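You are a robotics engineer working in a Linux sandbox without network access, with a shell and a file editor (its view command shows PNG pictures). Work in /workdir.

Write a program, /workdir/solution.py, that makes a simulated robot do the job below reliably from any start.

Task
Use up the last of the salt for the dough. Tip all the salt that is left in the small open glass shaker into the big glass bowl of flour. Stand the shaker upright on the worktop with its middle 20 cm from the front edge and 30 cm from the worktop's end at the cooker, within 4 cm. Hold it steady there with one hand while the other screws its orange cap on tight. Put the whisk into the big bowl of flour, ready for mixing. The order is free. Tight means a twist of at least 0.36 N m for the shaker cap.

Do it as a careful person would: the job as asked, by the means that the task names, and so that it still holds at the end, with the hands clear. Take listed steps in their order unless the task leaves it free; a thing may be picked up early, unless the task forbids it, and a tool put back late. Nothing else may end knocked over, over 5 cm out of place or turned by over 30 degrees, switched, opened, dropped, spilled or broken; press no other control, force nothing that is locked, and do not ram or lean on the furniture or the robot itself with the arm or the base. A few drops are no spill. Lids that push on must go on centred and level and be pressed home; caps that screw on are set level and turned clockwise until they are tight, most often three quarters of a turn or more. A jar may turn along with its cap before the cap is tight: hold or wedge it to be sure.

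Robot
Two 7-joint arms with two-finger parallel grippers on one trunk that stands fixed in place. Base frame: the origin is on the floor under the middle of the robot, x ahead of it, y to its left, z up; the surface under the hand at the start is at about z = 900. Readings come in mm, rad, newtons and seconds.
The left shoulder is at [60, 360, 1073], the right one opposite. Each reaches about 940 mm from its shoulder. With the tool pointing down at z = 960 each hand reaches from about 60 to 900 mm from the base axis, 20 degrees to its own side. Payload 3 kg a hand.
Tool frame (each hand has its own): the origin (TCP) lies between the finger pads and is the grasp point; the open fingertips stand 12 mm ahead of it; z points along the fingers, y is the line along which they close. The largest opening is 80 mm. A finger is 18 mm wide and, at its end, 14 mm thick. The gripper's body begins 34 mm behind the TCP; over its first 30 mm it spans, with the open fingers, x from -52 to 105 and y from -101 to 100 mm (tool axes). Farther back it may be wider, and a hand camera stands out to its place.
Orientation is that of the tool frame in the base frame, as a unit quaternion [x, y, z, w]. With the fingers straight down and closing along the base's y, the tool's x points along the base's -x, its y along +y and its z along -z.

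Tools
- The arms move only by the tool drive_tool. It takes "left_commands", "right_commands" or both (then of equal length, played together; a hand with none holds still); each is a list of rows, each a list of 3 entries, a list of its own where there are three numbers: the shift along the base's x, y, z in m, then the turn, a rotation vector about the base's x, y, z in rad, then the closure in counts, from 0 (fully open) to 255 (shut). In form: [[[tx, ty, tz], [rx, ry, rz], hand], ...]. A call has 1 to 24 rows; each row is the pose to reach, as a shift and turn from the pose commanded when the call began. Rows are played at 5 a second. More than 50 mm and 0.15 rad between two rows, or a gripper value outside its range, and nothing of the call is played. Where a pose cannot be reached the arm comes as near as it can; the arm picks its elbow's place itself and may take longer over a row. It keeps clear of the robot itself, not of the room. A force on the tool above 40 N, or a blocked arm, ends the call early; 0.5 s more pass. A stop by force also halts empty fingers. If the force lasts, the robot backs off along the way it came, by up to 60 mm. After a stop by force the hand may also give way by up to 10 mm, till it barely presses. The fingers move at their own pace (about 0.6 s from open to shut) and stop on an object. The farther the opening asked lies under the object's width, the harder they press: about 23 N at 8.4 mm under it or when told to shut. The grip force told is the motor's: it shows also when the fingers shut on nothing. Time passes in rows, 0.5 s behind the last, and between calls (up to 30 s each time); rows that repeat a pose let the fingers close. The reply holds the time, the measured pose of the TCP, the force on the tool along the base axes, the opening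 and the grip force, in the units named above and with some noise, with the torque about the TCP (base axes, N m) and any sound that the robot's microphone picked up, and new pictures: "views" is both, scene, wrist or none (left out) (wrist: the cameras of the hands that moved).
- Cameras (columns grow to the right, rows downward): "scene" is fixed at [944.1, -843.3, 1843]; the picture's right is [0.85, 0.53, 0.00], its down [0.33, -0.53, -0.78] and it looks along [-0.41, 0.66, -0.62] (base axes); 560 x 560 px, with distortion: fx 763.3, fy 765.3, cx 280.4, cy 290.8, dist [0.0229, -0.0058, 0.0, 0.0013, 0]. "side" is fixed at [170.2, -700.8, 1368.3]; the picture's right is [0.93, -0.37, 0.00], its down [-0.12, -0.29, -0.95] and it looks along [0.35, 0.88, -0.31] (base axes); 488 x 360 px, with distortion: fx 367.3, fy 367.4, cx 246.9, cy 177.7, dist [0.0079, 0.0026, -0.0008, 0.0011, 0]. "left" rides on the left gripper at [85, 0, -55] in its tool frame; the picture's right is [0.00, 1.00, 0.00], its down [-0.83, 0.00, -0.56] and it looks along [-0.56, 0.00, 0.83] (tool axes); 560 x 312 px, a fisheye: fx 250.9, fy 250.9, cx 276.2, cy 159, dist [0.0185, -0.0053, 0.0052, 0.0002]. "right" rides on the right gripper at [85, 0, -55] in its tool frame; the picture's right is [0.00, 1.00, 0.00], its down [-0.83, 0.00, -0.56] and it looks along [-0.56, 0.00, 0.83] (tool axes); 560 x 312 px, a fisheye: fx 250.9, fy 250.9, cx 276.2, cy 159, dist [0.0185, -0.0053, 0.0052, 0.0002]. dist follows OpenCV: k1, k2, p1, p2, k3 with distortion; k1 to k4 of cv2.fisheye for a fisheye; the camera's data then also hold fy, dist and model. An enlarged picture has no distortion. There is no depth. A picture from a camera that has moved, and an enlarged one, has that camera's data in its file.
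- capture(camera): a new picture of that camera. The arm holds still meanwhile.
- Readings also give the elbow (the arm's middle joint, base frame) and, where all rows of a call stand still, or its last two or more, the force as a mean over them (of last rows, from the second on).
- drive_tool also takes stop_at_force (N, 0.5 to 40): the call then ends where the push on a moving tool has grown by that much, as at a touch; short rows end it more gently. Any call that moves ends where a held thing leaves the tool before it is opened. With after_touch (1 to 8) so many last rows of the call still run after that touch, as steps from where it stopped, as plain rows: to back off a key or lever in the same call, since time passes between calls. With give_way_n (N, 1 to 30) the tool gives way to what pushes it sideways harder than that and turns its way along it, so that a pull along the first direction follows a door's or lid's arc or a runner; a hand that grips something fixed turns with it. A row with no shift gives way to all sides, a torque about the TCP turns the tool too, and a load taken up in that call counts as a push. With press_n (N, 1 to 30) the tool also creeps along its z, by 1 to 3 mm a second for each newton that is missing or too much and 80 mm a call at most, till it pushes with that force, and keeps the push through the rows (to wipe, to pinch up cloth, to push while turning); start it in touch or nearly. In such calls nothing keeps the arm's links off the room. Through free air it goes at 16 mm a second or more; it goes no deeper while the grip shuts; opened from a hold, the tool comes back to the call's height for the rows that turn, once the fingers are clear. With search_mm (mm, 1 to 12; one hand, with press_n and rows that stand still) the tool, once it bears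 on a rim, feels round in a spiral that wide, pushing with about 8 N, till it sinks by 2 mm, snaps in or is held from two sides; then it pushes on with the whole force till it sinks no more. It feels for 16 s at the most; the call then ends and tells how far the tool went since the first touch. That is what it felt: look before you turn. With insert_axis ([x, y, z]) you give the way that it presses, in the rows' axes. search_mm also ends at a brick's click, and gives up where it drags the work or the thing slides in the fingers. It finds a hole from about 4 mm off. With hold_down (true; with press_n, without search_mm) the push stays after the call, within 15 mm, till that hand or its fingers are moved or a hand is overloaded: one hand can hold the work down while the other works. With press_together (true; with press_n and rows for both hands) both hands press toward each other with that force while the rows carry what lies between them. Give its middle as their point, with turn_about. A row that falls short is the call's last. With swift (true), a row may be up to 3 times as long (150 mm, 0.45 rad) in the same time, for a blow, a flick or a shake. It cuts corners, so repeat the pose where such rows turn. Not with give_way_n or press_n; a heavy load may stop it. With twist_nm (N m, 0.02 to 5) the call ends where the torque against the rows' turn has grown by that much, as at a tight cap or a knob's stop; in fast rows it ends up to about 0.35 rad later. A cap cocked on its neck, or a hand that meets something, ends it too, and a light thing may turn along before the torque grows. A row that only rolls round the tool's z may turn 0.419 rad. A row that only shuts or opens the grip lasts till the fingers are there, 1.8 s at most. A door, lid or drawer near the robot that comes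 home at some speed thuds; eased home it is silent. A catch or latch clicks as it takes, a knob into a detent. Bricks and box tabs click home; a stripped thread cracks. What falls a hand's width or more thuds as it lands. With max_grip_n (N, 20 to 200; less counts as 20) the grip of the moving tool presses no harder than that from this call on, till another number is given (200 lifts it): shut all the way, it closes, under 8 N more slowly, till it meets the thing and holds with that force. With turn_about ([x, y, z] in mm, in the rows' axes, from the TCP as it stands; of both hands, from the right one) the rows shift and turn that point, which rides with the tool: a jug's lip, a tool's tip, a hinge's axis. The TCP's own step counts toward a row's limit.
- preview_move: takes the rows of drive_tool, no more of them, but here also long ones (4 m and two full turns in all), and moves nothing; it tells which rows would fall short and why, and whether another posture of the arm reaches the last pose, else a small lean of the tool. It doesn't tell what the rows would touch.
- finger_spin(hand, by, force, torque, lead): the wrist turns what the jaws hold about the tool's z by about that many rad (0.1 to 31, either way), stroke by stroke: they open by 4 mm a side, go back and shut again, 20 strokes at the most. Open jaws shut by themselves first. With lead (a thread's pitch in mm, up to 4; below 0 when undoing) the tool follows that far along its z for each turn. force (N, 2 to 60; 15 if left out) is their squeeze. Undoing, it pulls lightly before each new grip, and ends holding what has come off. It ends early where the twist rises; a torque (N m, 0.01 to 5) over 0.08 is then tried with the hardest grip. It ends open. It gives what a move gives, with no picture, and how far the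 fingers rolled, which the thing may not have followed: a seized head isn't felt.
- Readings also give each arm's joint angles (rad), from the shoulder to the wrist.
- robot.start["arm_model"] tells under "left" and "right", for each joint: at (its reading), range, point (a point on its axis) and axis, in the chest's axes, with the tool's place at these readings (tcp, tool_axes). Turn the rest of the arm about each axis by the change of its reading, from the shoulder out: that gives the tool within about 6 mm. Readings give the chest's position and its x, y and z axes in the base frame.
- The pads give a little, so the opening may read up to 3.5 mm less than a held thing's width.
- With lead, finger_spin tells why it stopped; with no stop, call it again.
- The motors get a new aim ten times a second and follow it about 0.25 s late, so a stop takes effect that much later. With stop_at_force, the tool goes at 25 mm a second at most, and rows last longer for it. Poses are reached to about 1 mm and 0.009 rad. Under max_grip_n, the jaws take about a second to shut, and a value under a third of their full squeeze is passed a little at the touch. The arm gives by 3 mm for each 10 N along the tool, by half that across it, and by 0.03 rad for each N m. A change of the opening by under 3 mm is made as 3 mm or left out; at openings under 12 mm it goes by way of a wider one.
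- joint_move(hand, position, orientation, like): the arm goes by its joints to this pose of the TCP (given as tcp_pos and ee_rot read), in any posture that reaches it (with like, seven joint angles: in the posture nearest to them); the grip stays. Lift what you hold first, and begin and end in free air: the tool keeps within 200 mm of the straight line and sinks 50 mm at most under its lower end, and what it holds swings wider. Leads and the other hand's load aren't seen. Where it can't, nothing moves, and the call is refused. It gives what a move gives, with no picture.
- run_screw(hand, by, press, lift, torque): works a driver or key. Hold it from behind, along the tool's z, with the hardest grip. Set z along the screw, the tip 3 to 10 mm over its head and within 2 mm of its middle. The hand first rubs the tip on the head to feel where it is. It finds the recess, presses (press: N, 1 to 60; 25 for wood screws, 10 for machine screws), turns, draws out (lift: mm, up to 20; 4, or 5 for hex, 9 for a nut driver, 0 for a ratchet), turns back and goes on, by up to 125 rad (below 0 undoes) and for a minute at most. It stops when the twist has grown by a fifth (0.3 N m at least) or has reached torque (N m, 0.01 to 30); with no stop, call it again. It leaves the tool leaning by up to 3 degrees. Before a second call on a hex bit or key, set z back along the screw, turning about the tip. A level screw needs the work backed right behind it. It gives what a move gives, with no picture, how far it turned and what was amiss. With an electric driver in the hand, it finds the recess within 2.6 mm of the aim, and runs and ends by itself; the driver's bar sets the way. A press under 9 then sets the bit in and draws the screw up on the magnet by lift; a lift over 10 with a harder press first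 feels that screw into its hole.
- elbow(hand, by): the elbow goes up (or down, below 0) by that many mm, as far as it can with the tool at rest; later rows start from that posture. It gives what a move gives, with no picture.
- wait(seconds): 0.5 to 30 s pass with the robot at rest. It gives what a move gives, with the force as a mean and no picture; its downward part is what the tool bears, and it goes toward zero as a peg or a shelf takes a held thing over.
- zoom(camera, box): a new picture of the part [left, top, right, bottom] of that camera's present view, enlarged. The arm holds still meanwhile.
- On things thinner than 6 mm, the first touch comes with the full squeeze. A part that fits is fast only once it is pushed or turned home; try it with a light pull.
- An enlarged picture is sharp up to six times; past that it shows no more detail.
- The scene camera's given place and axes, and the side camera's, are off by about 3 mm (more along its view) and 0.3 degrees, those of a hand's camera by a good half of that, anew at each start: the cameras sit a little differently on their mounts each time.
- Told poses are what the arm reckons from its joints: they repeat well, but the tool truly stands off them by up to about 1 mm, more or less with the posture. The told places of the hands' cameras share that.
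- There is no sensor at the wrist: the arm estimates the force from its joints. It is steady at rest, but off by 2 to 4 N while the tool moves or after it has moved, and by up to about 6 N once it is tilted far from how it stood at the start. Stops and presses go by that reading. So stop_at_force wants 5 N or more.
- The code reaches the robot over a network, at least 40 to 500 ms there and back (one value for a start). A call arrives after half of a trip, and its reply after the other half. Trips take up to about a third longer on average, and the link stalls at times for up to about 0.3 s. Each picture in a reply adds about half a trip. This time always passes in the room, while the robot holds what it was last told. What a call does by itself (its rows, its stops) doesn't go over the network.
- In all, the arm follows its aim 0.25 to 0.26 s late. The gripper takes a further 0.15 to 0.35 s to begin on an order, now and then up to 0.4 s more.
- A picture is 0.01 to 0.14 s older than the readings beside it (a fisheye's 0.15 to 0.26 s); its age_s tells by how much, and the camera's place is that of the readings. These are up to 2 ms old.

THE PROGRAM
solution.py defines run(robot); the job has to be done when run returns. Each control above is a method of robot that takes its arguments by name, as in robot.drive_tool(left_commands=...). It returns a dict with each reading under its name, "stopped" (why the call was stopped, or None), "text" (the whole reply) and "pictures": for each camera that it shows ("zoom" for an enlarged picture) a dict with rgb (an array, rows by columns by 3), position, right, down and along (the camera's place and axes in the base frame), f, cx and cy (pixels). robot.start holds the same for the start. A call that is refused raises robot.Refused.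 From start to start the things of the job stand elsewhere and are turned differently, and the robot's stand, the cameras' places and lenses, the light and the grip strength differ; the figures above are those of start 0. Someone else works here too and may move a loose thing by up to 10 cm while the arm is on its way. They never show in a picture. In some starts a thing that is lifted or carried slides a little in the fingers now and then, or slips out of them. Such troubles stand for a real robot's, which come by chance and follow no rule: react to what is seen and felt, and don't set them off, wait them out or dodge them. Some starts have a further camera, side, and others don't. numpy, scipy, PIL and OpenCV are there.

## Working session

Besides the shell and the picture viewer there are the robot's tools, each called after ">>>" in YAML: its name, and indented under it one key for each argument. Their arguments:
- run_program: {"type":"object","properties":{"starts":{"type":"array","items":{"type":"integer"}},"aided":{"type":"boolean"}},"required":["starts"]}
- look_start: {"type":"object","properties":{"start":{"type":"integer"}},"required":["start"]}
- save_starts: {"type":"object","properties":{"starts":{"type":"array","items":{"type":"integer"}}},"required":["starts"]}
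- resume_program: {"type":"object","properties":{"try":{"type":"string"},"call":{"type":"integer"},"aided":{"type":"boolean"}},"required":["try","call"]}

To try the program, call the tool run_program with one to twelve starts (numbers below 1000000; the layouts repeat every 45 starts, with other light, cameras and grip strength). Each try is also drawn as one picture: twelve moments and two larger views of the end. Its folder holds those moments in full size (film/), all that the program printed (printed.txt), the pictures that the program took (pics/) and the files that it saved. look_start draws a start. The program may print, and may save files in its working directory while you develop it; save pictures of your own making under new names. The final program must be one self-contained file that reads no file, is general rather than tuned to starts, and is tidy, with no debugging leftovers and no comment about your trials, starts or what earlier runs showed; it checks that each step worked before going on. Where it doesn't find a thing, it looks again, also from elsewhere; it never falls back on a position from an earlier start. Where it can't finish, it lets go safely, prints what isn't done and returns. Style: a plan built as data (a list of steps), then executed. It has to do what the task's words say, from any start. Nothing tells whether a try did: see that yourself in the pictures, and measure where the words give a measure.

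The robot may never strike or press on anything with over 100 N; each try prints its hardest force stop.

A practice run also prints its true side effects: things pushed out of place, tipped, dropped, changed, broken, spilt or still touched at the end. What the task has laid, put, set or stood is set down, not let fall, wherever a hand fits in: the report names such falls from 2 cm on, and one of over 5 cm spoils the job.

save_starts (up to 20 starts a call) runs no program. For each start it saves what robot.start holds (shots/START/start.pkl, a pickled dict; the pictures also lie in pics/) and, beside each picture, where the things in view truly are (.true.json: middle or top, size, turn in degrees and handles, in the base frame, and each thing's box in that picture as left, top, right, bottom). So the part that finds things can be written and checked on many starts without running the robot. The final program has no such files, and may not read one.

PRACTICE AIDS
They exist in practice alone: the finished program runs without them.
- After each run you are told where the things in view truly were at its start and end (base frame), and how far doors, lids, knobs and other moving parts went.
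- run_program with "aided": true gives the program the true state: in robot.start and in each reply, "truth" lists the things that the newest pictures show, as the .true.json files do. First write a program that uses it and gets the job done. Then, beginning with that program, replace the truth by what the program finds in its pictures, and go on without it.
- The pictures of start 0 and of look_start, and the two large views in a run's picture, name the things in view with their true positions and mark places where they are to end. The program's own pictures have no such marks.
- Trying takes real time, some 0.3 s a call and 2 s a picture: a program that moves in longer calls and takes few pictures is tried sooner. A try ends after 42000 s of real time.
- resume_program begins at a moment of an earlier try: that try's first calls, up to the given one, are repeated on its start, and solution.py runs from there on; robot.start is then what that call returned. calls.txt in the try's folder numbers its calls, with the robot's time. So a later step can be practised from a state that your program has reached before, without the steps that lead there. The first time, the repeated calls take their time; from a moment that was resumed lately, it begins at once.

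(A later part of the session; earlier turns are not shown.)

```bash
cd /workdir && cat src/job.py
```

```text
HOLDER, CAPPER = "right", "left"
LOOKING = tool_axes(np.pi, 75 * DEG)
PARKED = {"left": (480, 330, 1375), "right": (430, -400, 1350)}
VANTAGES = [("right", (498, -200, 1375)), ("right", (530, -40, 1290)), ("right", (620, -290, 1250)),
            ("right", (400, -280, 1375)), ("left", (480, 330, 1375)), ("left", (560, 500, 1300)),
            ("left", (570, 170, 1290)), ("left", (420, 480, 1350))]
TRANSIT = TOP + 310.0
SIDE_REST = [[0, 0.5, 0, 1.8, 2.0, 1.3, 0.8]]
SCREW_DIP, SCREW_OPENING = 65 * DEG, 54.0

Sighting = namedtuple("Sighting", "point azimuth", defaults=[0.0])
Grasp = namedtuple("Grasp", "hand p R q")


def apart(a, b):
    return np.linalg.norm(np.asarray(a)[:2] - np.asarray(b)[:2])


def entry(p, R):
    """The pose high over a place where an arm changes its posture."""
    return at(p - 200 * R[:, 2], TRANSIT), R


class Job:
    def __init__(self, robot):
        self.rig = Rig(robot)
        self.corner = self.place = self.bowl = self.shaker = self.cap = None
        self.put_back = {}
        self.cap_is_on = False

    # Getting about

    def rise(self, hand):
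        p, R = self.rig.pose(hand)
        if p[2] < TRANSIT - 10:
            self.rig.travel(hand, [(at(p, max(p[2], RIM + 60)), R), entry(p, R)])

    def overlook(self, hand, point):
        rig, point = self.rig, np.array(point, float)
        p, R = rig.pose(hand)
        if np.linalg.norm(p - point) < 5:
            return
        self.rise(hand)
        if np.linalg.norm(turn_between(R, LOOKING)) < 0.4:
            rig.move(hand, point, LOOKING, step=48)
        else:
            rig.swing_to(hand, point, LOOKING, rig.posture(hand, [(point, LOOKING)]))

    def park(self, hand):
        self.overlook(hand, PARKED[hand])

    def make_way(self, hand):
        """Park the other hand, unless it holds something."""
        other = "left" if hand == "right" else "right"
        if other not in self.put_back:
            self.park(other)

    def enter(self, grasp):
        self.make_way(grasp.hand)
        self.rise(grasp.hand)
        self.rig.swing_to(grasp.hand, *entry(grasp.p, grasp.R), grasp.q)

    def obstacles(self, *but):
        things = {"bowl": (self.bowl, BOWL_RADIUS, RIM), "shaker": (self.shaker, SHAKER_RADIUS, MOUTH + 7)}
        return [Pillar(*thing) for name, thing in things.items() if name not in but and thing[0] is not None]

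    def choose(self, what, hands, options, opening, obstacles, rests=None):
        """The cheapest of the options (cost, p, R) that leaves the hand room and that an arm can reach."""
        rooms = [(clearance(p, R, opening, obstacles), cost, p, R) for cost, p, R in options]
        ranked = sorted(((cost + 20 / room, p, R) for room, cost, p, R in rooms if room > 4), key=lambda o: o[0])
        for _, p, R in ranked:
            for hand in hands:
                q = self.rig.posture(hand, [entry(p, R), (p + UP * 130, R), (p, R)], rests)
                if q is not None:
                    return Grasp(hand, p, R, q)
        raise Trouble(f"no hand can get at the {what}")

    def carry_pose(self, hand, options, opening, obstacles):
        """The cheapest of the options (cost, p, R) that the arm can go to from its present posture."""
        rooms = [(clearance(p, R, opening, obstacles), cost, p, R) for cost, p, R in options]
        ranked = sorted(((cost + 20 / room, p, R) for room, cost, p, R in rooms if room > 3), key=lambda o: o[0])
        for _, p, R in ranked:
            if self.rig.arms[hand].follows(self.rig.joints(hand), [(p + UP * 60, R), (p, R)]):
                return p, R
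        raise Trouble(f"the {hand} hand cannot bring its load to its place")

    # Looking

    def search(self, what, sight, near):
        """Look for a thing from one vantage after another, beginning nearest to where it may be."""
        for hand, point in sorted(VANTAGES, key=lambda v: apart(v[1], near)):
            self.make_way(hand)
            self.overlook(hand, point)
            found = sight(hand, None)
            if found is not None:
                return found
        raise Trouble(f"the {what} was not found")

    def region(self, expected, reach=130):
        if expected is None:
            return self.corner - 20, self.corner + [640, 1400, 0]
        return expected.point - reach, expected.point + reach

    def sight_corner(self, hand, _):
        return find_corner(self.rig.look(hand))

    def sight_bowl(self, hand, _=None):
        found = find_bowl(self.rig.look(hand), self.corner, self.corner + [500, 1000, 0])
        if found is not None:
            self.bowl = found
        return found

    def sight_round(self, hand, expected, candidates, fit):
        """Enlarge each likely place, the expected one first, until the thing's outline fits there."""
        def guesses():
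            if expected is not None:
                yield expected.point
            yield from candidates(self.rig.look(hand), *self.region(expected))

        for guess in guesses():
            if apart(guess, self.bowl) > BOWL_RADIUS:
                view = self.rig.zoom(hand, guess, 50)
                for better in candidates(view, guess - 55, guess + 55)[:2]:
                    found = fit(view, better)
                    if found is not None:
                        return Sighting(found[0])
        return None

    def sight_shaker(self, hand, expected):
        found = self.sight_round(hand, expected, ring_candidates, fit_ring)
        if found is not None:
            self.shaker = found.point
        return found

    def sight_cap(self, hand, expected, top=TOP + CAP_HEIGHT):
        return self.sight_round(hand, expected, functools.partial(cap_candidates, top=top), fit_cap)

    def sight_whisk(self, hand, expected):
        found = find_whisk(self.rig.look(hand), *self.region(expected))
        if found is None:
            return None
        middle, azimuth = found
        return Sighting(middle + 10 * heading(azimuth), azimuth)

    # Taking and putting

    def pick(self, what, sight, near, plan, opening, width, heights):
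        """Find a thing and close a hand on it from above, looking again on the way down in case it has moved."""
        rig, seen = self.rig, None
        for _ in range(4):
            seen = seen or self.search(what, sight, near)
            hand, p, R, _ = grasp = plan(seen)
            self.enter(grasp)
            rig.grip(hand, 80)
            for height in heights:
                rig.move(hand, p + UP * height, R)
                before, seen = seen, sight(hand, seen)
                if seen is None:
                    break
                swing = (seen.azimuth - before.azimuth + np.pi) % (2 * np.pi) - np.pi
                if apart(seen.point, before.point) > 15 or abs(swing) > 0.2:
                    break
                p, R = p + seen.point - before.point, turn(UP * swing) @ R
            else:
                rig.grip(hand, opening)
                rig.move(hand, p, R, step=5, stop_at_force=7)
                self.close_on(hand, what, width)
                return hand
            near = before.point
        raise Trouble(f"the {what} does not stay where it is seen")

    def close_on(self, hand, what, width, force=200):
        if abs(self.rig.grip(hand, 0, max_grip_n=force) - width) > 5:
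            raise Trouble(f"the fingers did not close on the {what}")
        self.put_back[hand] = self.rig.pose(hand)

    def release(self, hand, opening=80):
        self.rig.grip(hand, opening)
        self.put_back.pop(hand, None)

    def set_down(self, hand, p):
        """Lower what the hand holds until it stands; p is where the hand is expected to be then."""
        self.rig.move(hand, p + UP * 12, step=15)
        self.rig.feel(hand, p - UP * 4, 5)

    def round_the_bowl(self, start, end):
        """Points on a way between two places that keeps a carried shaker and the fingers off the bowl."""
        least = min(BOWL_RADIUS + 65, apart(start, self.bowl), apart(end, self.bowl))
        middle = at(self.bowl, end[2])
        return [middle + unit(p - middle) * max(least, apart(p, middle)) for p in np.linspace(start, end, 7)[1:]]

    # The steps

    def survey(self):
        self.corner, azimuth = self.search("worktop's corner", self.sight_corner, (500, -300))
        self.place = self.corner + PLACE_FROM_FRONT * heading(azimuth) + PLACE_FROM_END * heading(azimuth + np.pi / 2)
        self.search("bowl", self.sight_bowl, PARKED["left"])

    def stand_point(self):
        """Where to stand the shaker: in its place, a little to the side away from the bowl if that is close."""
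        shift = np.clip(BOWL_RADIUS + 110 - apart(self.place, self.bowl), 0, 15)
        return self.place + unit(self.place - self.bowl) * shift

    def plan_shaker_pick(self, seen):
        options = []
        for dip in np.array([90, 70, 55]) * DEG:
            z = MOUTH - (28 - 18 * np.cos(dip)) / np.sin(dip)
            options += [(np.cos(dip) + 0.2 * np.cos(azimuth - 2.5), at(seen.point, z), tool_axes(azimuth, dip))
                        for azimuth in np.arange(-180, 180, 15) * DEG]
        return self.choose("shaker", ("right", "left"), options, 70, self.obstacles("shaker"))

    def bring_shaker(self):
        """Move the shaker to its place, where there is room to take it from the side."""
        rig = self.rig
        if self.cap_is_on or (self.shaker is not None and apart(self.shaker, self.stand_point()) < 12):
            return
        near = self.place if self.shaker is None else self.shaker
        hand = self.pick("shaker", self.sight_shaker, near, self.plan_shaker_pick, 70, 42.5, (130, 55))
        p, R = rig.pose(hand)
        target = at(self.stand_point(), p[2])
        options = [(abs(swing), target, turn(UP * swing) @ R) for swing in np.arange(-165, 166, 15) * DEG]
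        _, end = self.carry_pose(hand, options, 70, self.obstacles("shaker"))
        rig.move(hand, p + UP * 40, step=15)
        way = self.round_the_bowl(p + UP * 40, target + UP * 40)
        swing = turn_between(R, end)
        rig.travel(hand, [(q, turn(swing * (k + 1) / len(way)) @ R) for k, q in enumerate(way)], step=22, swing=0.1)
        self.set_down(hand, target)
        self.release(hand, 70)
        self.shaker = at(target, MOUTH)
        rig.move(hand, target + UP * 110)

    def hold_shaker(self, height=57.0, dip=4 * DEG):
        """Close the holding hand round the standing shaker from the side."""
        rig = self.rig
        options = [(abs(azimuth - 100) / 30, at(self.shaker, TOP + height), tool_axes(azimuth * DEG, dip))
                   for azimuth in range(60, 106, 5)]
        _, p, R, _ = grasp = self.choose("shaker", [HOLDER], options, 80, self.obstacles("shaker"), SIDE_REST)
        back = -75 * unit(at(R[:, 2], 0))
        self.enter(grasp)
        rig.grip(HOLDER, 80)
        rig.move(HOLDER, p + back + UP * 100, R)
        if not self.cap_is_on:
            if self.sight_shaker(HOLDER, Sighting(self.shaker)) is None:
                self.shaker = None
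            if self.shaker is None or apart(self.shaker, p) > 15:
                raise Trouble("the shaker is no longer in its place")
            p = at(self.shaker, p[2])
            if height > 60: LOG('GRAIN before', graininess(self.rig.zoom(HOLDER, at(self.shaker, TOP + 20), 35), at(self.shaker, TOP)) * 1000)
        rig.move(HOLDER, p + back + UP * 25, R)
        rig.travel(HOLDER, [(p + back, R), (p, R)], step=5, stop_at_force=9)
        self.close_on(HOLDER, "shaker", 42.5)

    def take_shaker(self):
        self.hold_shaker(63.0, 8 * DEG)

    def ring_in_hand(self, guess):
        """The middle and the axis of the shaker's mouth in the holding hand's frame."""
        p, R = self.rig.pose(HOLDER)
        view = self.rig.zoom(HOLDER, p + R @ guess[0], 40)
        found = fit_ring(view, p + R @ guess[0], R @ guess[1], True, R[:, 1])
        if found is None:
            raise Trouble("the shaker is not seen in the hand")
        return (found[0] - p) @ R, found[1] @ R

    def pour(self):
        rig = self.rig
        p, R = rig.pose(HOLDER)
        self.ring = self.ring_in_hand(((at(p, MOUTH) - p) @ R, UP @ R))
        rig.move(HOLDER, at(p, RIM + 122), step=20)
        for _ in range(3):
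            bowl = self.bowl
            for azimuth in np.array([75, 60, 90, 45]) * DEG:
                R = tool_axes(azimuth, 4 * DEG)
                over = at(bowl - 32 * heading(azimuth + np.pi / 2), RIM + 122)
                tipping = [(over, turn(-R[:, 2] * roll * DEG) @ R) for roll in (0, 85, 170)]
                if rig.arms[HOLDER].follows(rig.joints(HOLDER), tipping):
                    break
            else:
                raise Trouble("the hand cannot tip the shaker over the bowl")
            rig.move(HOLDER, over, R, step=25, swing=0.1)
            if self.sight_bowl(CAPPER) is not None and apart(self.bowl, bowl) < 20:
                break
        else:
            raise Trouble("the bowl is not seen under the shaker")
        rig.travel(HOLDER, tipping[1:], swing=0.08)
        rig.call("wait", seconds=1.5)
        rig.travel(HOLDER, tipping[1::-1], swing=0.14)

    def stand_shaker(self):
        rig = self.rig
        mouth, axis = self.ring_in_hand(self.ring)
        height = (mouth - self.ring[0]) @ axis
        _, R = self.put_back[HOLDER]
        R = turn(np.cross(R @ axis, R @ self.ring[1])) @ R
        target = at(self.stand_point(), self.put_back[HOLDER][0][2] - height)
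        rig.move(HOLDER, at(target, rig.pose(HOLDER)[0][2]), R, step=25, swing=0.1)
        self.set_down(HOLDER, target)
        self.release(HOLDER)
        self.shaker = at(target, MOUTH)
        self.withdraw_holder()

    def withdraw_holder(self):
        p, R = self.rig.pose(HOLDER)
        back = -75 * unit(at(R[:, 2], 0))
        self.rig.travel(HOLDER, [(p + UP * 2 + back, R), (p + back + UP * 100, R)], step=20)

    def check_empty(self):
        if self.sight_shaker(HOLDER, Sighting(self.shaker)) is None:
            self.shaker = None
            raise Trouble("the shaker is not standing where it was put")
        LOG('GRAIN after', graininess(self.rig.zoom(HOLDER, at(self.shaker, TOP + 20), 35), at(self.shaker, TOP)) * 1000)

    def plan_cap_pick(self, seen):
        options = [(slant / 8 + abs(azimuth - 20) / 90, at(seen.point, TOP + 15 + slant / 15),
                    tool_axes(azimuth * DEG, (90 - slant) * DEG))
                   for slant in (25, 30, 35, 40) for azimuth in range(-60, 116, 5)]
        return self.choose("cap", [CAPPER], options, 58, self.obstacles())

    def cap_in_hand(self, guess, hinge):
        """The middle of the cap's top and its axis in the capping hand's frame."""
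        p, R = self.rig.pose(CAPPER)
        view = self.rig.zoom(CAPPER, p, 38)
        found = fit_cap(view, p + R @ guess[0], R @ guess[1], True, R[:, 1] if hinge else None)
        if found is None:
            raise Trouble("the cap is not seen in the hand")
        return (found[0] - p) @ R, found[1] @ R

    def take_cap(self):
        rig = self.rig
        if self.cap_is_on:
            return
        self.pick("cap", self.sight_cap, self.place, self.plan_cap_pick, 58, 41.5, (140, 45))
        p, R = rig.pose(CAPPER)
        self.cap = self.cap_in_hand(((at(p, TOP + CAP_HEIGHT) - p) @ R, UP @ R), False)
        rig.move(CAPPER, at(p, RIM + 70), step=20)

    def set_cap(self):
        rig = self.rig
        if self.cap_is_on:
            return
        p, R = rig.pose(CAPPER)
        seated = MOUTH - CAP_OVERLAP + CAP_HEIGHT - (R @ self.cap[0])[2]
        options = [(0, at(self.shaker, seated), turn(UP * swing) @ R) for swing in np.arange(-175, 30, 5) * DEG]
        _, R = self.carry_pose(CAPPER, options, SCREW_OPENING, self.screw_obstacles())
        peek = at(self.shaker - 48 * unit(at(R[:, 2], 0)), MOUTH + 45)
        rig.travel(CAPPER, [(at(peek, p[2]), R), (peek, R), (peek, R)], step=22, swing=0.1)
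        top, axis = self.cap_in_hand(self.cap, True)
        ring = fit_ring(rig.zoom(CAPPER, self.shaker, 32), self.shaker)
        if ring is None:
            raise Trouble("the shaker's mouth is not seen from the capping hand")
        self.shaker = ring[0]
        p, R = rig.pose(CAPPER)
        on_rim = at(ring[0] - R @ (top - axis * CAP_HEIGHT), self.put_back[CAPPER][0][2] + SHAKER_HEIGHT)
        rig.travel(CAPPER, [(at(on_rim, p[2]), R), (on_rim + UP * 5, R)], step=12)
        rig.move(CAPPER, on_rim + UP * 4, R)
        rig.feel(CAPPER, on_rim - UP * (CAP_OVERLAP + 0.5), 5, step=1.5)
        if rig.pose(CAPPER)[0][2] > on_rim[2] - CAP_OVERLAP + 4:
            rig.play(CAPPER, [rig.pose(CAPPER)] * 6, press_n=8, search_mm=4, insert_axis=[0, 0, -1])
        if rig.pose(CAPPER)[0][2] > on_rim[2] - CAP_OVERLAP + 4:
            raise Trouble("the cap did not go down over the neck")
        self.cap_is_on = True
        self.shaker = at(rig.pose(CAPPER)[0] + R @ (top - axis * CAP_HEIGHT), MOUTH)
        self.release(CAPPER, SCREW_OPENING)

    def screw_obstacles(self):
        return self.obstacles("shaker") + [OtherHand(*self.rig.pose(HOLDER), self.rig.width(HOLDER))]

    def stroke_range(self, p):
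        """The widest span of azimuths through which the capping hand can turn on the cap."""
        arm, obstacles, q, runs = self.rig.arms[CAPPER], self.screw_obstacles(), self.rig.joints(CAPPER), [[]]
        for azimuth in np.arange(-10, -100, -3) * DEG:
            R = tool_axes(azimuth, SCREW_DIP)
            if clearance(p, R, SCREW_OPENING, obstacles) > 3.5 and arm.follows(q, [(p, R)]):
                runs[-1].append(azimuth)
            else:
                runs.append([])
        run = max(runs, key=len)
        if len(run) < 6:
            raise Trouble("there is no room to turn the cap")
        return run[0], max(run[-1], run[0] - 48 * DEG)

    def screw_cap(self):
        rig = self.rig
        p = at(self.shaker, MOUTH + 2)
        first, last = self.stroke_range(p)
        snug = False
        for _ in range(int(4 * np.pi / (first - last))):
            rig.move(CAPPER, p, tool_axes(first, SCREW_DIP), step=10, swing=0.14)
            self.close_on(CAPPER, "cap", 41.5, force=25)
            end = tool_axes(first - 9 * DEG if snug else last, SCREW_DIP)
            rows = rig.line(CAPPER, [(p, end)], 10, 0.04 if snug else 0.08)
            stopped = rig.play(CAPPER, rows, **({} if snug else {"twist_nm": 0.55}))
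            loaded = rig.twist(CAPPER) - rig.twist(HOLDER)
            self.release(CAPPER, SCREW_OPENING)
            twist = (loaded - rig.twist(CAPPER) + rig.twist(HOLDER)) / 2
            LOG('stroke', snug, stopped, round(twist, 2))
            if snug and twist > TIGHT_NM + 0.14:
                return
            snug = bool(stopped) or twist > 0.25
        raise Trouble("the cap does not come tight")

    def leave_shaker(self):
        rig = self.rig
        rig.move(CAPPER, rig.pose(CAPPER)[0] + UP * 110, step=20)
        self.release(HOLDER)
        self.withdraw_holder()
        self.park(HOLDER)

    def check_cap(self):
        top = MOUTH + 4
        seen = self.sight_cap(CAPPER, Sighting(at(self.shaker, top)), top)
        if seen is None or apart(seen.point, self.place) > PLACE_TOLERANCE - 8:
            raise Trouble("the capped shaker is not seen in its place")

    def plan_whisk_pick(self, seen):
        options = [(cost, at(seen.point, TOP + 15), tool_axes(seen.azimuth + flip, 90 * DEG))
                   for cost, flip in ((0, np.pi), (2, 0))]
        self.whisk_azimuth = seen.azimuth
        return self.choose("whisk", ("left", "right"), options, 55, self.obstacles())

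    def take_whisk(self):
        self.whisk_hand = self.pick("whisk", self.sight_whisk, self.bowl + [0, 350, 0], self.plan_whisk_pick,
                                    55, 23, (220, 90))

    def lay_whisk(self):
        rig, hand = self.rig, self.whisk_hand
        p, R = rig.pose(hand)
        lying = R[:, 0] * np.sign(R[:, 0] @ heading(self.whisk_azimuth))
        tilted = turn(np.cross(UP, lying) * 28 * DEG) @ R
        options = []
        for azimuth in np.arange(-180, 180, 10) * DEG:
            swing = turn(UP * (azimuth - np.arctan2(lying[1], lying[0])))
            options.append((-np.cos(azimuth + 110 * DEG), at(self.bowl - 100 * heading(azimuth), RIM + 6), swing @ tilted))
        rig.move(hand, at(p, RIM + 70), step=20)
        end, tilted = self.carry_pose(hand, options, 45, self.obstacles("bowl"))
        way = unit(at(self.bowl - end, 0))
        level = turn(-np.cross(UP, way) * 28 * DEG) @ tilted
        rig.move(hand, at(end - 60 * way, RIM + 100), level, step=25, swing=0.1)
        self.sight_bowl(hand)
        end = at(self.bowl - 100 * way, end[2])
        rig.travel(hand, [(at(end, RIM + 100), level), (end + UP * 40, tilted)], step=15, swing=0.08)
        rig.feel(hand, end, 5)
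        self.release(hand, 45)
        p, R = rig.pose(hand)
        rig.move(hand, p - 70 * R[:, 2], step=20)

    def check_whisk(self):
        self.park('right'); self.park('left')
        self.rig.zoom("left", at(self.bowl, RIM), 200)

    def let_go(self):
        """Put back whatever is held, open the hands and take them away."""
        rig = self.rig
        for hand in (CAPPER, HOLDER):
            if hand in self.put_back and rig.width(hand) > 10:
                p, R = self.put_back[hand]
                here = rig.pose(hand)[0]
                if np.linalg.norm(here - p) > 8:
                    high = max(here[2], RIM + 122)
                    rig.travel(hand, [(at(here, high), None), (at(here, high), R), (at(p, high), R)], step=22)
                    self.set_down(hand, p)
            self.release(hand, min(80, max(rig.width(hand) + 14, 55)))
            p, R = rig.pose(hand)
            if R[2, 2] > -0.5 and p[2] < RIM:
                self.withdraw_holder()
            self.park(hand)
            rig.grip(hand, 80)


Step = namedtuple("Step", "name needs actions")
PLAN = [
    Step("find the worktop's corner and the bowl", None, [Job.survey]),
    Step("tip the salt into the bowl", 0,
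         [Job.bring_shaker, Job.take_shaker, Job.pour, Job.stand_shaker, Job.check_empty]),
    Step("stand the shaker in its place and screw its cap on", 1,
         [Job.bring_shaker, Job.take_cap, Job.hold_shaker, Job.set_cap, Job.screw_cap, Job.leave_shaker, Job.check_cap]),
    Step("put the whisk into the bowl", 0, [Job.take_whisk, Job.lay_whisk, Job.check_whisk]),
]


def attempt(job, step, tries=3):
    for _ in range(tries):
        try:
            for action in step.actions:
                LOG('==', action.__name__)
                action(job)
            return True
        except Trouble as trouble:
            print(f"While trying to {step.name}: {trouble}.")
            try:
                job.let_go()
            except Trouble as worse:
                print(f"While letting go: {worse}.")
    return False


def run(robot):
    job, done = Job(robot), []
    for step in PLAN:
        done.append((step.needs is None or done[step.needs]) and attempt(job, step))
    for step, finished in zip(PLAN, done):
        print(f"{'Done' if finished else 'NOT done'}: {step.name}.")
```

```bash
cd /workdir && cat src/rig.py src/body.py src/dev.py
```

```text
class Rig:
    """The two arms and their cameras."""

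    def __init__(self, robot):
        self.robot, self.now = robot, dict(robot.start)
        self.closure = {hand: self.counts(self.width(hand)) for hand in ("left", "right")}
        self.arms, self.lenses, self.mounts = {}, {}, {}
        for hand in self.closure:
            self.arms[hand] = Arm(self.now["arm_model"][hand], self.now["chest position"], self.now["chest axes"])
            self.lenses[hand] = self.call("capture", camera=hand)["pictures"][hand]
            p, R = self.pose(hand)
            view = View(self.lenses[hand])
            self.mounts[hand] = (view.position - p) @ R, view.axes @ R

    @staticmethod
    def counts(opening):
        return int(np.clip(round(255 * (1 - opening / 80)), 0, 255))

    def call(self, name, **arguments):
        try:
            reply = getattr(self.robot, name)(**arguments)
        except self.robot.Refused as refusal:
            raise Trouble(f"{name} was refused ({refusal})") from None
        self.now.update(reply)
        return reply

    def pose(self, hand):
        return np.array(self.now[hand + "_tcp_pos"], float), Rotation.from_quat(self.now[hand + "_ee_rot"]).as_matrix()

    def joints(self, hand):
        return np.array(self.now[hand + "_joint angles"], float)

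    def width(self, hand):
        return self.now[hand + "_grip_width"]

    def twist(self, hand):
        return self.now[hand + "_wrist_torque"][2]

    def play(self, hand, poses, **options):
        """Drive through the poses, one a row. Returns why it was stopped, or None."""
        for first in range(0, len(poses), 24):
            p0, R0 = self.pose(hand)
            rows = [[((p - p0) / 1000).tolist(), turn_between(R0, R).tolist(), self.closure[hand]]
                    for p, R in poses[first:first + 24]]
            stopped = self.call("drive_tool", **{hand + "_commands": rows}, **options)["stopped"]
            if stopped:
                return stopped
        return None

    def line(self, hand, waypoints, step, swing):
        """Rows along straight lines from where the hand is through the waypoints."""
        poses = [self.pose(hand)]
        for p, R in waypoints:
            p0, R0 = poses[-1]
            w = turn_between(R0, R0 if R is None else R)
            n = int(np.ceil(max(np.linalg.norm(p - p0) / step, np.linalg.norm(w) / swing, 1)))
            poses += [(p0 + (p - p0) * k / n, turn(w * k / n) @ R0) for k in range(1, n + 1)]
        return poses[1:] + poses[-1:]

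    def travel(self, hand, waypoints, step=35.0, swing=0.12, **options):
        """Move through the waypoints; anything but arriving is trouble."""
        poses = self.line(hand, waypoints, step, swing)
        stopped = self.play(hand, poses, **options)
        if stopped:
            raise Trouble(f"the {hand} hand was stopped: {stopped}")
        self.expect(hand, *poses[-1])

    def move(self, hand, p, R=None, **options):
        self.travel(hand, [(p, R)], **options)

    def feel(self, hand, p, force, step=3.0):
        """Move slowly toward p until something is touched. Returns why it was stopped, or None."""
        return self.play(hand, self.line(hand, [(p, None)], step, 0.1), stop_at_force=force)

    def expect(self, hand, p, R):
        p0, R0 = self.pose(hand)
        if np.linalg.norm(p - p0) > 6 or np.linalg.norm(turn_between(R0, R)) > 0.06:
            raise Trouble(f"the {hand} hand did not reach its pose")

    def swing_to(self, hand, p, R, q):
        """Go by the joints into the posture q, through free air."""
        self.call("joint_move", hand=hand, position=p.tolist(), like=q.tolist(),
                  orientation=Rotation.from_matrix(R).as_quat().tolist())
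        self.expect(hand, p, R)

    def grip(self, hand, opening, **options):
        self.closure[hand] = self.counts(opening)
        self.play(hand, [self.pose(hand)] * 3, **options)
        return self.width(hand)

    def posture(self, hand, poses, rests=None):
        """Joint angles at the first pose from which the arm can follow all the poses, or None."""
        arm = self.arms[hand]
        for rest in arm.upright_rests(poses[0][0]) if rests is None else rests:
            first = arm.solve(*poses[0], rest, np.array(rest))
            if first is not None and arm.follows(first, poses[1:]):
                return first
        return None

    def masked(self, picture):
        view = View(picture)
        for hand in self.closure:
            p, R = self.pose(hand)
            for part in hand_parts(round(self.width(hand))):
                view.hide(part @ R.T + p)
        return view

    def look(self, hand):
        return self.masked(self.call("capture", camera=hand)["pictures"][hand])

    def zoom(self, hand, point, radius):
        """An enlarged view of the ball of that radius round a point."""
        p, R = self.pose(hand)
        view = View(self.lenses[hand])
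        view.position, view.axes = p + R @ self.mounts[hand][0], self.mounts[hand][1] @ R.T
        pixels = view.project(spokes(point, unit(point - view.position), [radius], 12)[:, 0])[0]
        side = int(np.clip(np.ptp(pixels, axis=0).max(), 90, view.size.min() - 2))
        left, top = np.clip(pixels.mean(0) - side / 2, 0, view.size - 1 - side).astype(int).tolist()
        return self.masked(self.call("zoom", camera=hand, box=[left, top, left + side, top + side])["pictures"]["zoom"])


def box_points(low, high, spacing=10.0):
    sides = [np.linspace(a, b, int((b - a) / spacing) + 2) for a, b in zip(low, high)]
    grid = np.stack(np.meshgrid(*sides, indexing="ij"), -1)
    shell = np.ones(grid.shape[:3], bool)
    shell[1:-1, 1:-1, 1:-1] = False
    return grid[shell]


@functools.lru_cache(maxsize=None)
def hand_parts(opening):
    """Convex parts of a hand in its tool frame, each as points on its surface."""
    gap = opening / 2
    finger = [box_points((-9, gap, -10), (9, gap + 15, 12), 6),
              np.vstack([box_points((-9, gap + 2, -11), (9, gap + 16, -10), 6),
                         box_points((-11, gap + 8, -34), (11, gap + 27, -24), 6)])]
    palm = [box_points((-20, y, -100), (20, y + 34, -34), 8) for y in range(-102, 102, 34)]
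    for part in palm:
        part[:, 0] *= 1 + (-34 - part[:, 2]) / 120
    camera = box_points((-12, -12, -25), (12, 12, 0), 8) @ turn([0, -0.593, 0]).T + [85, 0, -55]
    stalk = np.vstack([box_points((-5, -5, -5), (5, 5, 5), 20) + at
                       for at in np.linspace((85, 0, -68), (20, 0, -100), 8)])
    block = box_points((-52, -15, -82), (-28, 15, -38), 8)
    wrist = np.array([48 * heading(a) + UP * z for a in np.arange(0, 6.28, 0.2) for z in range(-265, -99, 15)])
    return finger + [part * [1, -1, 1] for part in finger] + palm + [camera, stalk, block, wrist]


def hand_points(p, R, opening):
    return np.vstack(hand_parts(round(opening))) @ R.T + p


class Pillar:
    """Room taken by a round thing that stands on the worktop."""

    def __init__(self, centre, radius, top):
        self.centre, self.radius, self.top = np.array(centre[:2]), radius, top

    def distance(self, points):
        beside = np.linalg.norm(points[:, :2] - self.centre, axis=1) - self.radius
        return np.hypot(np.maximum(beside, 0), np.maximum(points[:, 2] - self.top, 0)).min()


class OtherHand:
    def __init__(self, p, R, opening):
        self.tree = spatial.cKDTree(hand_points(p, R, opening))

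    def distance(self, points):
        return self.tree.query(points)[0].min() - 1.0


def clearance(p, R, opening, obstacles):
    points = hand_points(p, R, opening)
    return min([obstacle.distance(points) for obstacle in obstacles], default=np.inf)


# ---- development logging
np.set_printoptions(precision=1, suppress=True, linewidth=220)
_TRUTH = {}
_N = [0]
import builtins
def LOG(*a, **k):
    with open('log.txt', 'a') as f: builtins.print(*a, file=f)
def print(*a, **k):
    LOG(*a)
    if not str(a[0]).startswith(' ') and not str(a[0]).startswith('Done'): builtins.print(*a)
_call = Rig.call
def _logged(self, name, **k):
    r = _call(self, name, **k); _N[0] += 1
    h = k.get('hand') or ('left' if 'left_commands' in k else 'right' if 'right_commands' in k else None)
    o = f"  [{_N[0]}] t{r.get('time')} {name} {k.get('camera','')}"
    if h: o += f"{h} n{len(k.get(h+'_commands',[]))} {r[h+'_tcp_pos']} F{r[h+'_force']} w{r[h+'_grip_width']} " + ' '.join(f'{a}={b}' for a, b in k.items() if a in ('stop_at_force','twist_nm','press_n'))
    if r.get('stopped'): o += f" STOP {r['stopped']}"
    snd = [l for l in r.get('text','').split('\n') if 'sound' in l.lower() or 'heard' in l.lower()]
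    if snd: o += ' SOUND ' + str(snd)
    for t in r.get('truth') or []:
        if r.get('pictures') and t['name'] in ('salt shaker','shaker cap','whisk','glass mixing bowl'):
            v = (t['centre'], t.get('tilt'), t.get('yaw'))
            if _TRUTH.get(t['name']) != v: o += f"\n        TRUE {t['name']} {v}"
            _TRUTH[t['name']] = v
    print(o, flush=True)
    return r
Rig.call = _logged
def _wrap(cls, name):
    f = getattr(cls, name)
    def g(self, *a, **k):
        r = f(self, *a, **k); print('    ->', name, r, flush=True); return r
    setattr(cls, name, g)
for _n in ('sight_corner','sight_bowl','sight_shaker','sight_cap','sight_whisk','ring_in_hand','cap_in_hand','stroke_range'): _wrap(Job, _n)
def _ang(R): return np.degrees([np.arctan2(R[1,0],R[0,0]) if R[2,2]<-0.99 else np.arctan2(R[1,2],R[0,2]), np.arcsin(-R[2,2])])
_ch = Job.choose
def _choose(self, what, hands, options, opening, obstacles, rests=None):
    g = _ch(self, what, hands, options, opening, obstacles, rests); print('    -> choose', what, g.hand, g.p, _ang(g.R), g.q, 'room', round(clearance(g.p, g.R, opening, obstacles))if obstacles else ''); return g
Job.choose = _choose
_cp = Job.carry_pose
def _carry(self, hand, options, opening, obstacles):
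    p, R = _cp(self, hand, options, opening, obstacles); print('    -> carry', p, _ang(R), 'room', round(min(999, clearance(p, R, opening, obstacles)))); return p, R
Job.carry_pose = _carry

import pickle
_mk = Rig.masked
def _masked(self, picture):
    v = _mk(self, picture)
    pickle.dump(dict(picture={k: picture[k] for k in picture}, poses={h: self.pose(h) for h in self.closure}, widths={h: self.width(h) for h in self.closure}, truth=self.now.get('truth')), open(f'v{_N[0]:03d}.pkl', 'wb'))
    return v
Rig.masked = _masked
```

```bash
cd /workdir && cat src/core.py src/view.py src/see.py
```

```text
def unit(v):
    v = np.asarray(v, float)
    return v / np.linalg.norm(v)


def heading(azimuth):
    return np.array([np.cos(azimuth), np.sin(azimuth), 0.0])


def turn(vector):
    return cv2.Rodrigues(np.asarray(vector, float))[0]


def turn_between(a, b):
    """Rotation vector, in base axes, that takes orientation a to b."""
    return Rotation.from_matrix(b @ a.T).as_rotvec()


def at(xy, z):
    return np.array([xy[0], xy[1], z], float)


def tool_axes(azimuth, dip):
    """Tool orientation with level jaws: the fingers point along the azimuth,
    dip rad under the horizontal, and the camera is on the upper or front side."""
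    z = heading(azimuth) * np.cos(dip) - UP * np.sin(dip)
    x = heading(azimuth) * np.sin(dip) + UP * np.cos(dip)
    return np.column_stack([x, np.cross(z, x), z])


class Arm:
    """Kinematics of one arm, to choose postures that keep clear of the joints' limits."""

    def __init__(self, model, chest, chest_axes):
        axes = np.array(chest_axes, float).T
        self.home = np.array(model["at"])
        self.low, self.high = np.array(model["range"]).T
        self.points = np.array(model["point"]) @ axes.T + chest
        self.axes = np.array([unit(a) for a in model["axis"]]) @ axes.T
        self.tcp = axes @ model["tcp"] + chest
        self.tool = Rotation.from_matrix(axes @ np.array(model["tool_axes"]).T).as_matrix()

    def forward(self, q):
        R, t = np.eye(3), np.zeros(3)
        points, axes = np.empty((7, 3)), np.empty((7, 3))
        for i in range(7):
            points[i], axes[i] = R @ self.points[i] + t, R @ self.axes[i]
            R = R @ turn(self.axes[i] * (q[i] - self.home[i]))
            t = points[i] - R @ self.points[i]
        return R @ self.tcp + t, R @ self.tool, points, axes

    def solve(self, p, R, seed, rest=None, margin=0.06, steps=80):
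        q = np.array(seed, float)
        low, high = self.low + margin, self.high - margin
        for k in range(steps):
            p0, R0, points, axes = self.forward(q)
            e = np.r_[(p - p0) / 300.0, turn_between(R0, R)]
            J = np.vstack([np.cross(axes, p0 - points).T / 300.0, axes.T])
            free = np.ones(7)
            for _ in range(2):
                Jf = J * free
                inverse = Jf.T @ np.linalg.inv(Jf @ Jf.T + 1e-3 * np.eye(6))
                dq = inverse @ e
                if rest is not None and k < steps - 15:
                    pull = 0.3 * (rest - q) * np.array([1, 1, 1, .3, .5, .3, .1]) * free
                    dq += pull - inverse @ (Jf @ pull)
                stuck = ((q <= low) & (dq < 0)) | ((q >= high) & (dq > 0))
                if not stuck.any():
                    break
                free[stuck] = 0
            q = np.clip(q + dq * min(1.0, 0.3 / (np.abs(dq).max() + 1e-9)), low, high)
            if np.abs(dq).max() < 1e-3:
                break
        p0, R0 = self.forward(q)[:2]
        ok = np.linalg.norm(p - p0) < 1.0 and np.linalg.norm(turn_between(R0, R)) < 0.01
        return q if ok else None

    def follows(self, q, poses):
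        for p, R in poses:
            q = self.solve(p, R, q)
            if q is None:
                return False
        return True

    def upright_rests(self, p):
        """Elbow-up postures that face p, with the last joint in three parts of its range."""
        dx, dy = (p - self.points[0])[:2]
        facing = np.arctan2(dy, dx) * self.axes[0][2]
        return [[facing, 0.3, 0, 1.8, 0, 1.2, self.low[6] + share * (self.high[6] - self.low[6])]
                for share in (0.5, 0.15, 0.85)]


class View:
    """One picture with its camera: projects base-frame points and samples colours at them."""

    def __init__(self, picture):
        self.rgb = np.asarray(picture["rgb"], np.float32)
        self.position = np.array(picture["position"], float)
        self.axes = np.array([picture["right"], picture["down"], picture["along"]], float)
        self.focal = np.array([picture["f"], picture.get("fy", picture["f"])])
        self.centre = np.array([picture["cx"], picture["cy"]])
        self.dist = picture["dist"] if picture.get("model") == "fisheye" else None
        self.size = np.array(self.rgb.shape[1::-1])
        self.clear = np.ones(self.rgb.shape[:2], np.uint8)

    def project(self, points):
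        d = (np.asarray(points, float) - self.position) @ self.axes.T
        r = np.hypot(d[..., 0], d[..., 1]) + 1e-9
        angle = np.arctan2(r, d[..., 2])
        if self.dist is None:
            radius = np.tan(np.minimum(angle, 1.5))
        else:
            radius = angle * (1 + sum(k * angle ** (2 * i + 2) for i, k in enumerate(self.dist)))
        return d[..., :2] * (radius / r)[..., None] * self.focal + self.centre, angle

    def hide(self, points):
        """Mark the outline of a convex body as blocking the view."""
        pixels, angle = self.project(points)
        ahead = (angle < 1.4) & (np.linalg.norm(points - self.position, axis=1) > 35)
        if ahead.sum() >= 3:
            hull = cv2.convexHull(np.int32(pixels[ahead]))
            cv2.fillConvexPoly(self.clear, hull, 0)
            cv2.polylines(self.clear, [hull], True, 0, 5)

    def sample(self, points, image=None):
        """Values at a two-dimensional array of points, and which of the points are in sight."""
        pixels, angle = self.project(points)
        pixels = pixels.astype(np.float32)
        values = cv2.remap(self.rgb if image is None else image, pixels, None, cv2.INTER_LINEAR,
                           borderMode=cv2.BORDER_REPLICATE)
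        seen = cv2.remap(self.clear, pixels, None, cv2.INTER_NEAREST) > 0
        return values, seen & (angle < 1.05)


class Grid:
    """A raster of the base frame's xy plane: rows run along x, columns along y."""

    def __init__(self, low, high, cell):
        self.low, self.cell = np.array(low[:2], float), cell
        self.x, self.y = np.meshgrid(np.arange(low[0], high[0], cell), np.arange(low[1], high[1], cell),
                                     indexing="ij")

    def points(self, z):
        return np.stack([self.x, self.y, np.full_like(self.x, z)], -1)

    def place(self, index):
        return self.low + np.array(index[:2]) * self.cell

    def index(self, place):
        return tuple(np.round((place[:2] - self.low) / self.cell).astype(int))

    def read(self, image, xy, outside=0.0):
        index = (np.asarray(xy)[..., :2] - self.low) / self.cell
        return ndimage.map_coordinates(image, np.moveaxis(index, -1, 0), order=1, cval=outside)


def brightness(rgb):
    return np.log(rgb.mean(-1) + 8.0)


def tint(rgb):
    """Blue-against-red and green-against-both, free of the brightness."""
    r, g, b = np.moveaxis(np.log(rgb + 8.0), -1, 0)
    return np.stack([b - r, g - (r + b) / 2], -1)


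def orangeness(rgb):
    """Above zero on the cap's orange; nearly linear across its outline."""
    r, g, b = np.moveaxis(rgb, -1, 0)
    return np.minimum(0.52 * r - b, 1.5 * (r - 1.12 * g)) - 6.0


def weighted(image, seen, kernel):
    """Mean of the image under the kernel at each cell, over the seen cells, and the share that is seen."""
    kernel = np.float32(kernel) / np.sum(kernel)
    share = cv2.filter2D(np.float32(seen), -1, kernel, borderType=cv2.BORDER_CONSTANT)
    total = cv2.filter2D(np.float32(image * seen), -1, kernel, borderType=cv2.BORDER_CONSTANT)
    return total / np.maximum(share, 0.05), share


def offsets(reach, cell):
    n = int(np.ceil(reach / cell))
    return np.mgrid[-n:n + 1, -n:n + 1] * cell


def peaks(score, grid, least, apart, count):
    score, found = score.copy(), []
    while len(found) < count and score.max() > least:
        place = grid.place(np.unravel_index(score.argmax(), score.shape))
        found.append((place, float(score.max())))
        score[np.hypot(grid.x - place[0], grid.y - place[1]) < apart] = -np.inf
    return found


def miss(origin, rays, centre, axis, profile):
    """How far each ray passes outside a solid of revolution given as (height, radius) pairs."""
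    heights, radii = np.array(profile, float).T
    middles = centre + heights[:, None] * axis
    reach = ((middles - origin) @ axis)[:, None] / (rays @ axis)
    hits = origin + reach[..., None] * rays
    return (np.linalg.norm(hits - middles[:, None], axis=-1) - radii[:, None]).min(0)


def spokes(centre, axis, radii, count=90):
    """Points on radial lines round an axis, as an array of lines by radii."""
    first = unit(np.cross(axis, [0.31, 0.95, 0.02]))
    angles = np.linspace(0, 2 * np.pi, count, endpoint=False)[:, None]
    ways = np.cos(angles) * first + np.sin(angles) * np.cross(axis, first)
    return centre + ways[:, None] * np.asarray(radii, float)[:, None]


def fit_solid(view, points, centre, axis, profile, free_height, hinge, scale):
    """Fit the pose of a solid of revolution to points on its outline. It may tilt about the hinge only.
    Returns its centre, its axis and which of the points agree."""
    rays = points - view.position

    def pose(v):
        return centre + [v[0], v[1], v[2] * free_height], axis if hinge is None else turn(hinge * v[3] / 20) @ axis

    def misses(v):
        return np.r_[miss(view.position, rays, *pose(v), profile), 1e-3 * v]

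    v = np.zeros(4)
    for softness in (4 * scale, scale):
        v = optimize.least_squares(misses, v, loss="cauchy", f_scale=softness).x
    return (*pose(v), np.abs(misses(v)[:-4]) < 2 * scale)


def find_corner(view):
    """The worktop's front corner at the cooker and the direction of its end edge, or None."""
    grid = Grid((200, -750), (900, 300), 2.0)
    rgb, seen = view.sample(grid.points(TOP))
    ahead = seen & (grid.x > 500) & (grid.x < 750) & (grid.y > -350) & (grid.y < 0)
    if ahead.sum() < 500:
        return None
    marble = np.median(rgb[ahead], 0)
    unlike = ((tint(rgb) - tint(marble)) ** 2).sum(-1) / 0.09 ** 2
    unlike += ((brightness(rgb) - brightness(marble)) / 0.3) ** 2
    like = np.where(seen, np.exp(-unlike), np.nan)

    def best_step(origin, along, across, span, shifts):
        lines = origin + shifts[:, None, None] * across + span[:, None] * along
        step = grid.read(like, lines + 5 * across, np.nan) - grid.read(like, lines - 5 * across, np.nan)
        score = ndimage.gaussian_filter1d(np.nan_to_num(step).mean(1), 2.0)
        return score.max(), shifts[score.argmax()]

    fronts = []
    for angle in np.arange(-8, 8.1, 0.5) * DEG:
        back, left = heading(angle)[:2], heading(angle + np.pi / 2)[:2]
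        score, shift = best_step(np.zeros(2), left, back, np.arange(-420, 280, 6.0), np.arange(250, 600, 1.0))
        fronts.append((score, angle, shift * back))
    score, angle, front = max(fronts, key=lambda f: f[0])
    back, left = heading(angle)[:2], heading(angle + np.pi / 2)[:2]
    end_score, shift = best_step(front, back, left, np.arange(10, 200, 3.0), np.arange(-700, -250, 1.0))
    if score < 0.25 or end_score < 0.3:
        return None
    return at(front + shift * left, TOP), angle


def find_bowl(view, low, high):
    """The middle of the big blue bowl, from the outline of its rim, or None."""
    grid = Grid(np.array(low[:2]) - 160, np.array(high[:2]) + 160, 2.5)
    rgb, seen = view.sample(grid.points(RIM))
    blue = np.clip((tint(rgb)[..., 0] - 0.3) / 0.3, 0, 1)
    r = np.hypot(*offsets(BOWL_RADIUS + 25, grid.cell))
    inside, share = weighted(blue, seen, (r > BOWL_RADIUS - 24) & (r < BOWL_RADIUS - 6))
    outside, _ = weighted(blue, seen, (r > BOWL_RADIUS + 2) & (r < BOWL_RADIUS + 20))
    found = peaks((inside - outside) * np.minimum(share / 0.6, 1), grid, 0.3, 100, 1)
    if not found:
        return None
    centre = at(found[0][0], RIM)
    radii = np.arange(BOWL_RADIUS - 14, BOWL_RADIUS + 14, 0.5)
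    lines = spokes(centre, UP, radii, 120)
    rgb, seen = view.sample(lines)
    rise = ndimage.gaussian_filter1d(rgb[..., 0], 2.5, axis=1, order=1)
    use = seen.all(1) & (rise.max(1) > 2.0)
    if use.sum() < 35:
        return None
    edge = lines[np.arange(len(lines)), rise.argmax(1)][use]
    centre, _, agree = fit_solid(view, edge, centre, UP, [(0, BOWL_RADIUS)], False, None, 1.2)
    return at(centre, TOP) if agree.sum() >= 30 else None


def ring_candidates(view, low, high, count=4):
    """Places where something like the shaker's dark mouth ring shows at the height of its mouth."""
    grid = Grid(low, high, 1.0)
    rgb, seen = view.sample(grid.points(MOUTH))
    grey = cv2.GaussianBlur(brightness(rgb), (0, 0), 0.7)
    dark = np.minimum(cv2.morphologyEx(grey, cv2.MORPH_BLACKHAT, np.ones((9, 9), np.uint8)), 0.5)
    dx, dy = offsets(28, grid.cell)
    r, sector = np.hypot(dx, dy), np.floor(np.arctan2(dy, dx) / (np.pi / 4)) % 8
    on = np.sort([weighted(dark, seen, (np.abs(r - RING_RADIUS) < 1.3) & (sector == k))[0] for k in range(8)], 0)
    off, share = weighted(dark, seen, (r < 11) | ((r > 23) & (r < 27)))
    score = (on[1:5].mean(0) - off) * (share > 0.6)
    return [at(place, MOUTH) for place, _ in peaks(score, grid, 0.04, 25, count)]


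def fit_ring(view, centre, axis=UP, free_height=False, hinge=None, reach=5.0):
    """Pose of the shaker's mouth ring near a guess, as centre and axis, or None."""
    for width in (reach, 2.5, 1.6):
        step = 0.1
        radii = np.arange(RING_RADIUS - width - 2.5, RING_RADIUS + width + 2.5, step)
        lines = spokes(centre, axis, radii)
        rgb, seen = view.sample(lines)
        grey = ndimage.gaussian_filter1d(rgb.mean(-1), 0.35 / step, axis=1)
        side = int(2.4 / step)
        flank = np.minimum(grey[:, :-2 * side], grey[:, 2 * side:])
        band = ndimage.uniform_filter1d(grey, int(1.8 / step) | 1, axis=1)[:, side:-side]
        depth = 1 - band / (flank + 1)
        use = seen.all(1) & (depth.max(1) > 0.2)
        if use.sum() < 30:
            return None
        deepest = np.where(depth > 0.2, band, np.inf).argmin(1)
        points = lines[np.arange(len(lines)), deepest + side][use]
        scale = max(0.2, 0.4 * np.linalg.norm(centre - view.position) / view.focal[0])
        centre, axis, agree = fit_solid(view, points, centre, axis, [(0, RING_RADIUS)], free_height, hinge, scale)
    return (centre, axis) if agree.sum() >= 45 else None


def cap_candidates(view, low, high, top):
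    """Places of lone orange patches of about the cap's size whose top would be at that height."""
    grid = Grid(low, high, 1.5)
    rgb, seen = view.sample(grid.points(top - CAP_HEIGHT / 2))
    orange = np.float32(orangeness(rgb) > 0)
    r = np.hypot(*offsets(50, grid.cell))
    inside, share = weighted(orange, seen, r < 19)
    outside, _ = weighted(orange, seen, (r > 30) & (r < 48))
    score = cv2.GaussianBlur((inside - 2 * outside) * share, (0, 0), 2.0)
    return [at(place, top) for place, _ in peaks(score, grid, 0.45, 30, 3)]


def fit_cap(view, top, axis=UP, free_height=False, hinge=None):
    """Pose of the cap from its orange outline, as the middle of its top and its axis, or None."""
    middle, step = top - axis * CAP_HEIGHT / 2, 0.1
    lines = spokes(middle, unit(view.position - middle), np.arange(6, 42, step), 120)
    rgb, seen = view.sample(lines)
    rows, along = np.arange(len(lines)), np.arange(lines.shape[1])
    orange = orangeness(rgb) > 0
    last = along[-1] - orange[:, ::-1].argmax(1)
    warm = ndimage.gaussian_filter1d(-tint(rgb)[..., 0], 2.0, axis=1)
    beyond = (along > last[:, None]) & (warm < np.median(warm[:, -1]) + 0.22)
    distance = np.linalg.norm(middle - view.position)
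    pixel = distance / view.focal[0]
    fall = -ndimage.gaussian_filter1d(rgb[..., 0] - rgb[..., 2], max(2.0, pixel / step), axis=1, order=1)
    near = np.abs(along - beyond.argmax(1)[:, None]) < max(8, 2.5 * pixel / step)
    edge = np.where(near, fall, -np.inf).argmax(1)
    use = orange.any(1) & beyond.any(1) & seen[rows, np.minimum(edge + 10, along[-1])]
    if use.sum() < 40:
        return None
    top, axis, agree = fit_solid(view, lines[rows, edge][use], top, axis, CAP_PROFILE, free_height, hinge,
                                 max(0.0015 * distance, 0.5 * pixel))
    return (top, axis) if agree.sum() >= max(45, 0.6 * use.sum()) else None


def find_whisk(view, low, high):
    """The whisk lying on the worktop: the middle of its handle and the azimuth toward its wires, or None."""
    grid = Grid(np.array(low[:2]) - 90, np.array(high[:2]) + 90, 2.0)
    rgb, seen = view.sample(grid.points(TOP + HANDLE_RADIUS + 2))
    if seen.mean() < 0.1:
        return None
    light = np.percentile(rgb.max(-1)[seen], 75)
    black = np.clip((0.55 - rgb.max(-1) / light) / 0.15, 0, 1) * (np.abs(tint(rgb)[..., 0]) < 0.4)
    dx, dy = offsets(75, grid.cell)
    angles, scores = np.arange(0, 180, 6) * DEG, []
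    for angle in angles:
        along = np.abs(dx * np.cos(angle) + dy * np.sin(angle))
        across = np.abs(dy * np.cos(angle) - dx * np.sin(angle))
        inside, share = weighted(black, seen, (along < 54) & (across < 9))
        outside, _ = weighted(black, seen, (along < 66) & (across > 17) & (across < 30))
        scores.append((inside - outside) * share)
    best = np.argmax(scores, 0)
    for place, _ in peaks(np.max(scores, 0), grid, 0.5, 60, 5):
        found = fit_whisk(view, at(place, TOP + HANDLE_RADIUS + 2), angles[best[grid.index(place)]])
        if found is not None:
            return found
    return None


def fit_whisk(view, middle, angle):
    """Refine the handle's line from its two flanks and its ends, and tell which end bears the wires."""
    def strip(along, across, rise=0.0):
        points = middle + along[:, None, None] * heading(angle) + across[:, None] * heading(angle + np.pi / 2)
        rgb, seen = view.sample(points + UP * rise)
        return rgb.max(-1), seen

    for _ in range(2):
        along, across = np.arange(-44, 45, 4.0), np.arange(-26, 26.1, 0.5)
        grey, seen = strip(along, across)
        slope = ndimage.gaussian_filter1d(grey, 2.5, axis=1, order=1)
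        first, second = across[slope.argmin(1)], across[slope.argmax(1)]
        use = seen.all(1) & (second - first > 18) & (second - first < 34)
        if use.sum() < 8:
            return None
        gain, shift = np.polyfit(along[use], (first + second)[use] / 2, 1)
        middle, angle = middle + shift * heading(angle + np.pi / 2), angle + np.arctan(gain)
    wires = []
    for way in (1, -1):
        grey, seen = strip(way * np.arange(85, 200, 2.0), np.arange(-34, 34.1, 1.0), 12.0)
        thin = cv2.morphologyEx(np.log(grey + 8), cv2.MORPH_BLACKHAT, np.ones((1, 15), np.uint8))
        wires.append(np.median((np.minimum(thin, 0.4) * seen).mean(1)))
    if max(wires) < 0.03 or max(wires) < 1.5 * min(wires):
        return None
    angle += 0 if wires[0] > wires[1] else np.pi
    along = np.arange(-85, 85.1, 0.5)
    grey, seen = strip(along, np.array([-8.0, -6.5, 6.5, 8.0]))
    slope = ndimage.gaussian_filter1d(grey.mean(1), 3.0, order=1) * seen.all(1)
    collar = along[np.where(along > 30, slope, -np.inf).argmax()]
    sight = middle + collar * heading(angle) - view.position
    collar -= 8 * abs(sight @ heading(angle) / sight[2])
    return middle + (collar - HANDLE_LENGTH / 2) * heading(angle), angle


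def graininess(view, foot):
    """How strongly the floor of the standing shaker is speckled, as it is by grains of salt."""
    grid = Grid(foot - 14, foot + 14, 0.2)
    grey = brightness(view.sample(grid.points(foot[2] + 8))[0])
    specks = cv2.GaussianBlur(grey, (0, 0), 2.0) - cv2.GaussianBlur(grey, (0, 0), 6.0)
    return float(np.median(np.abs(specks[np.hypot(grid.x - foot[0], grid.y - foot[1]) < 12])))
```

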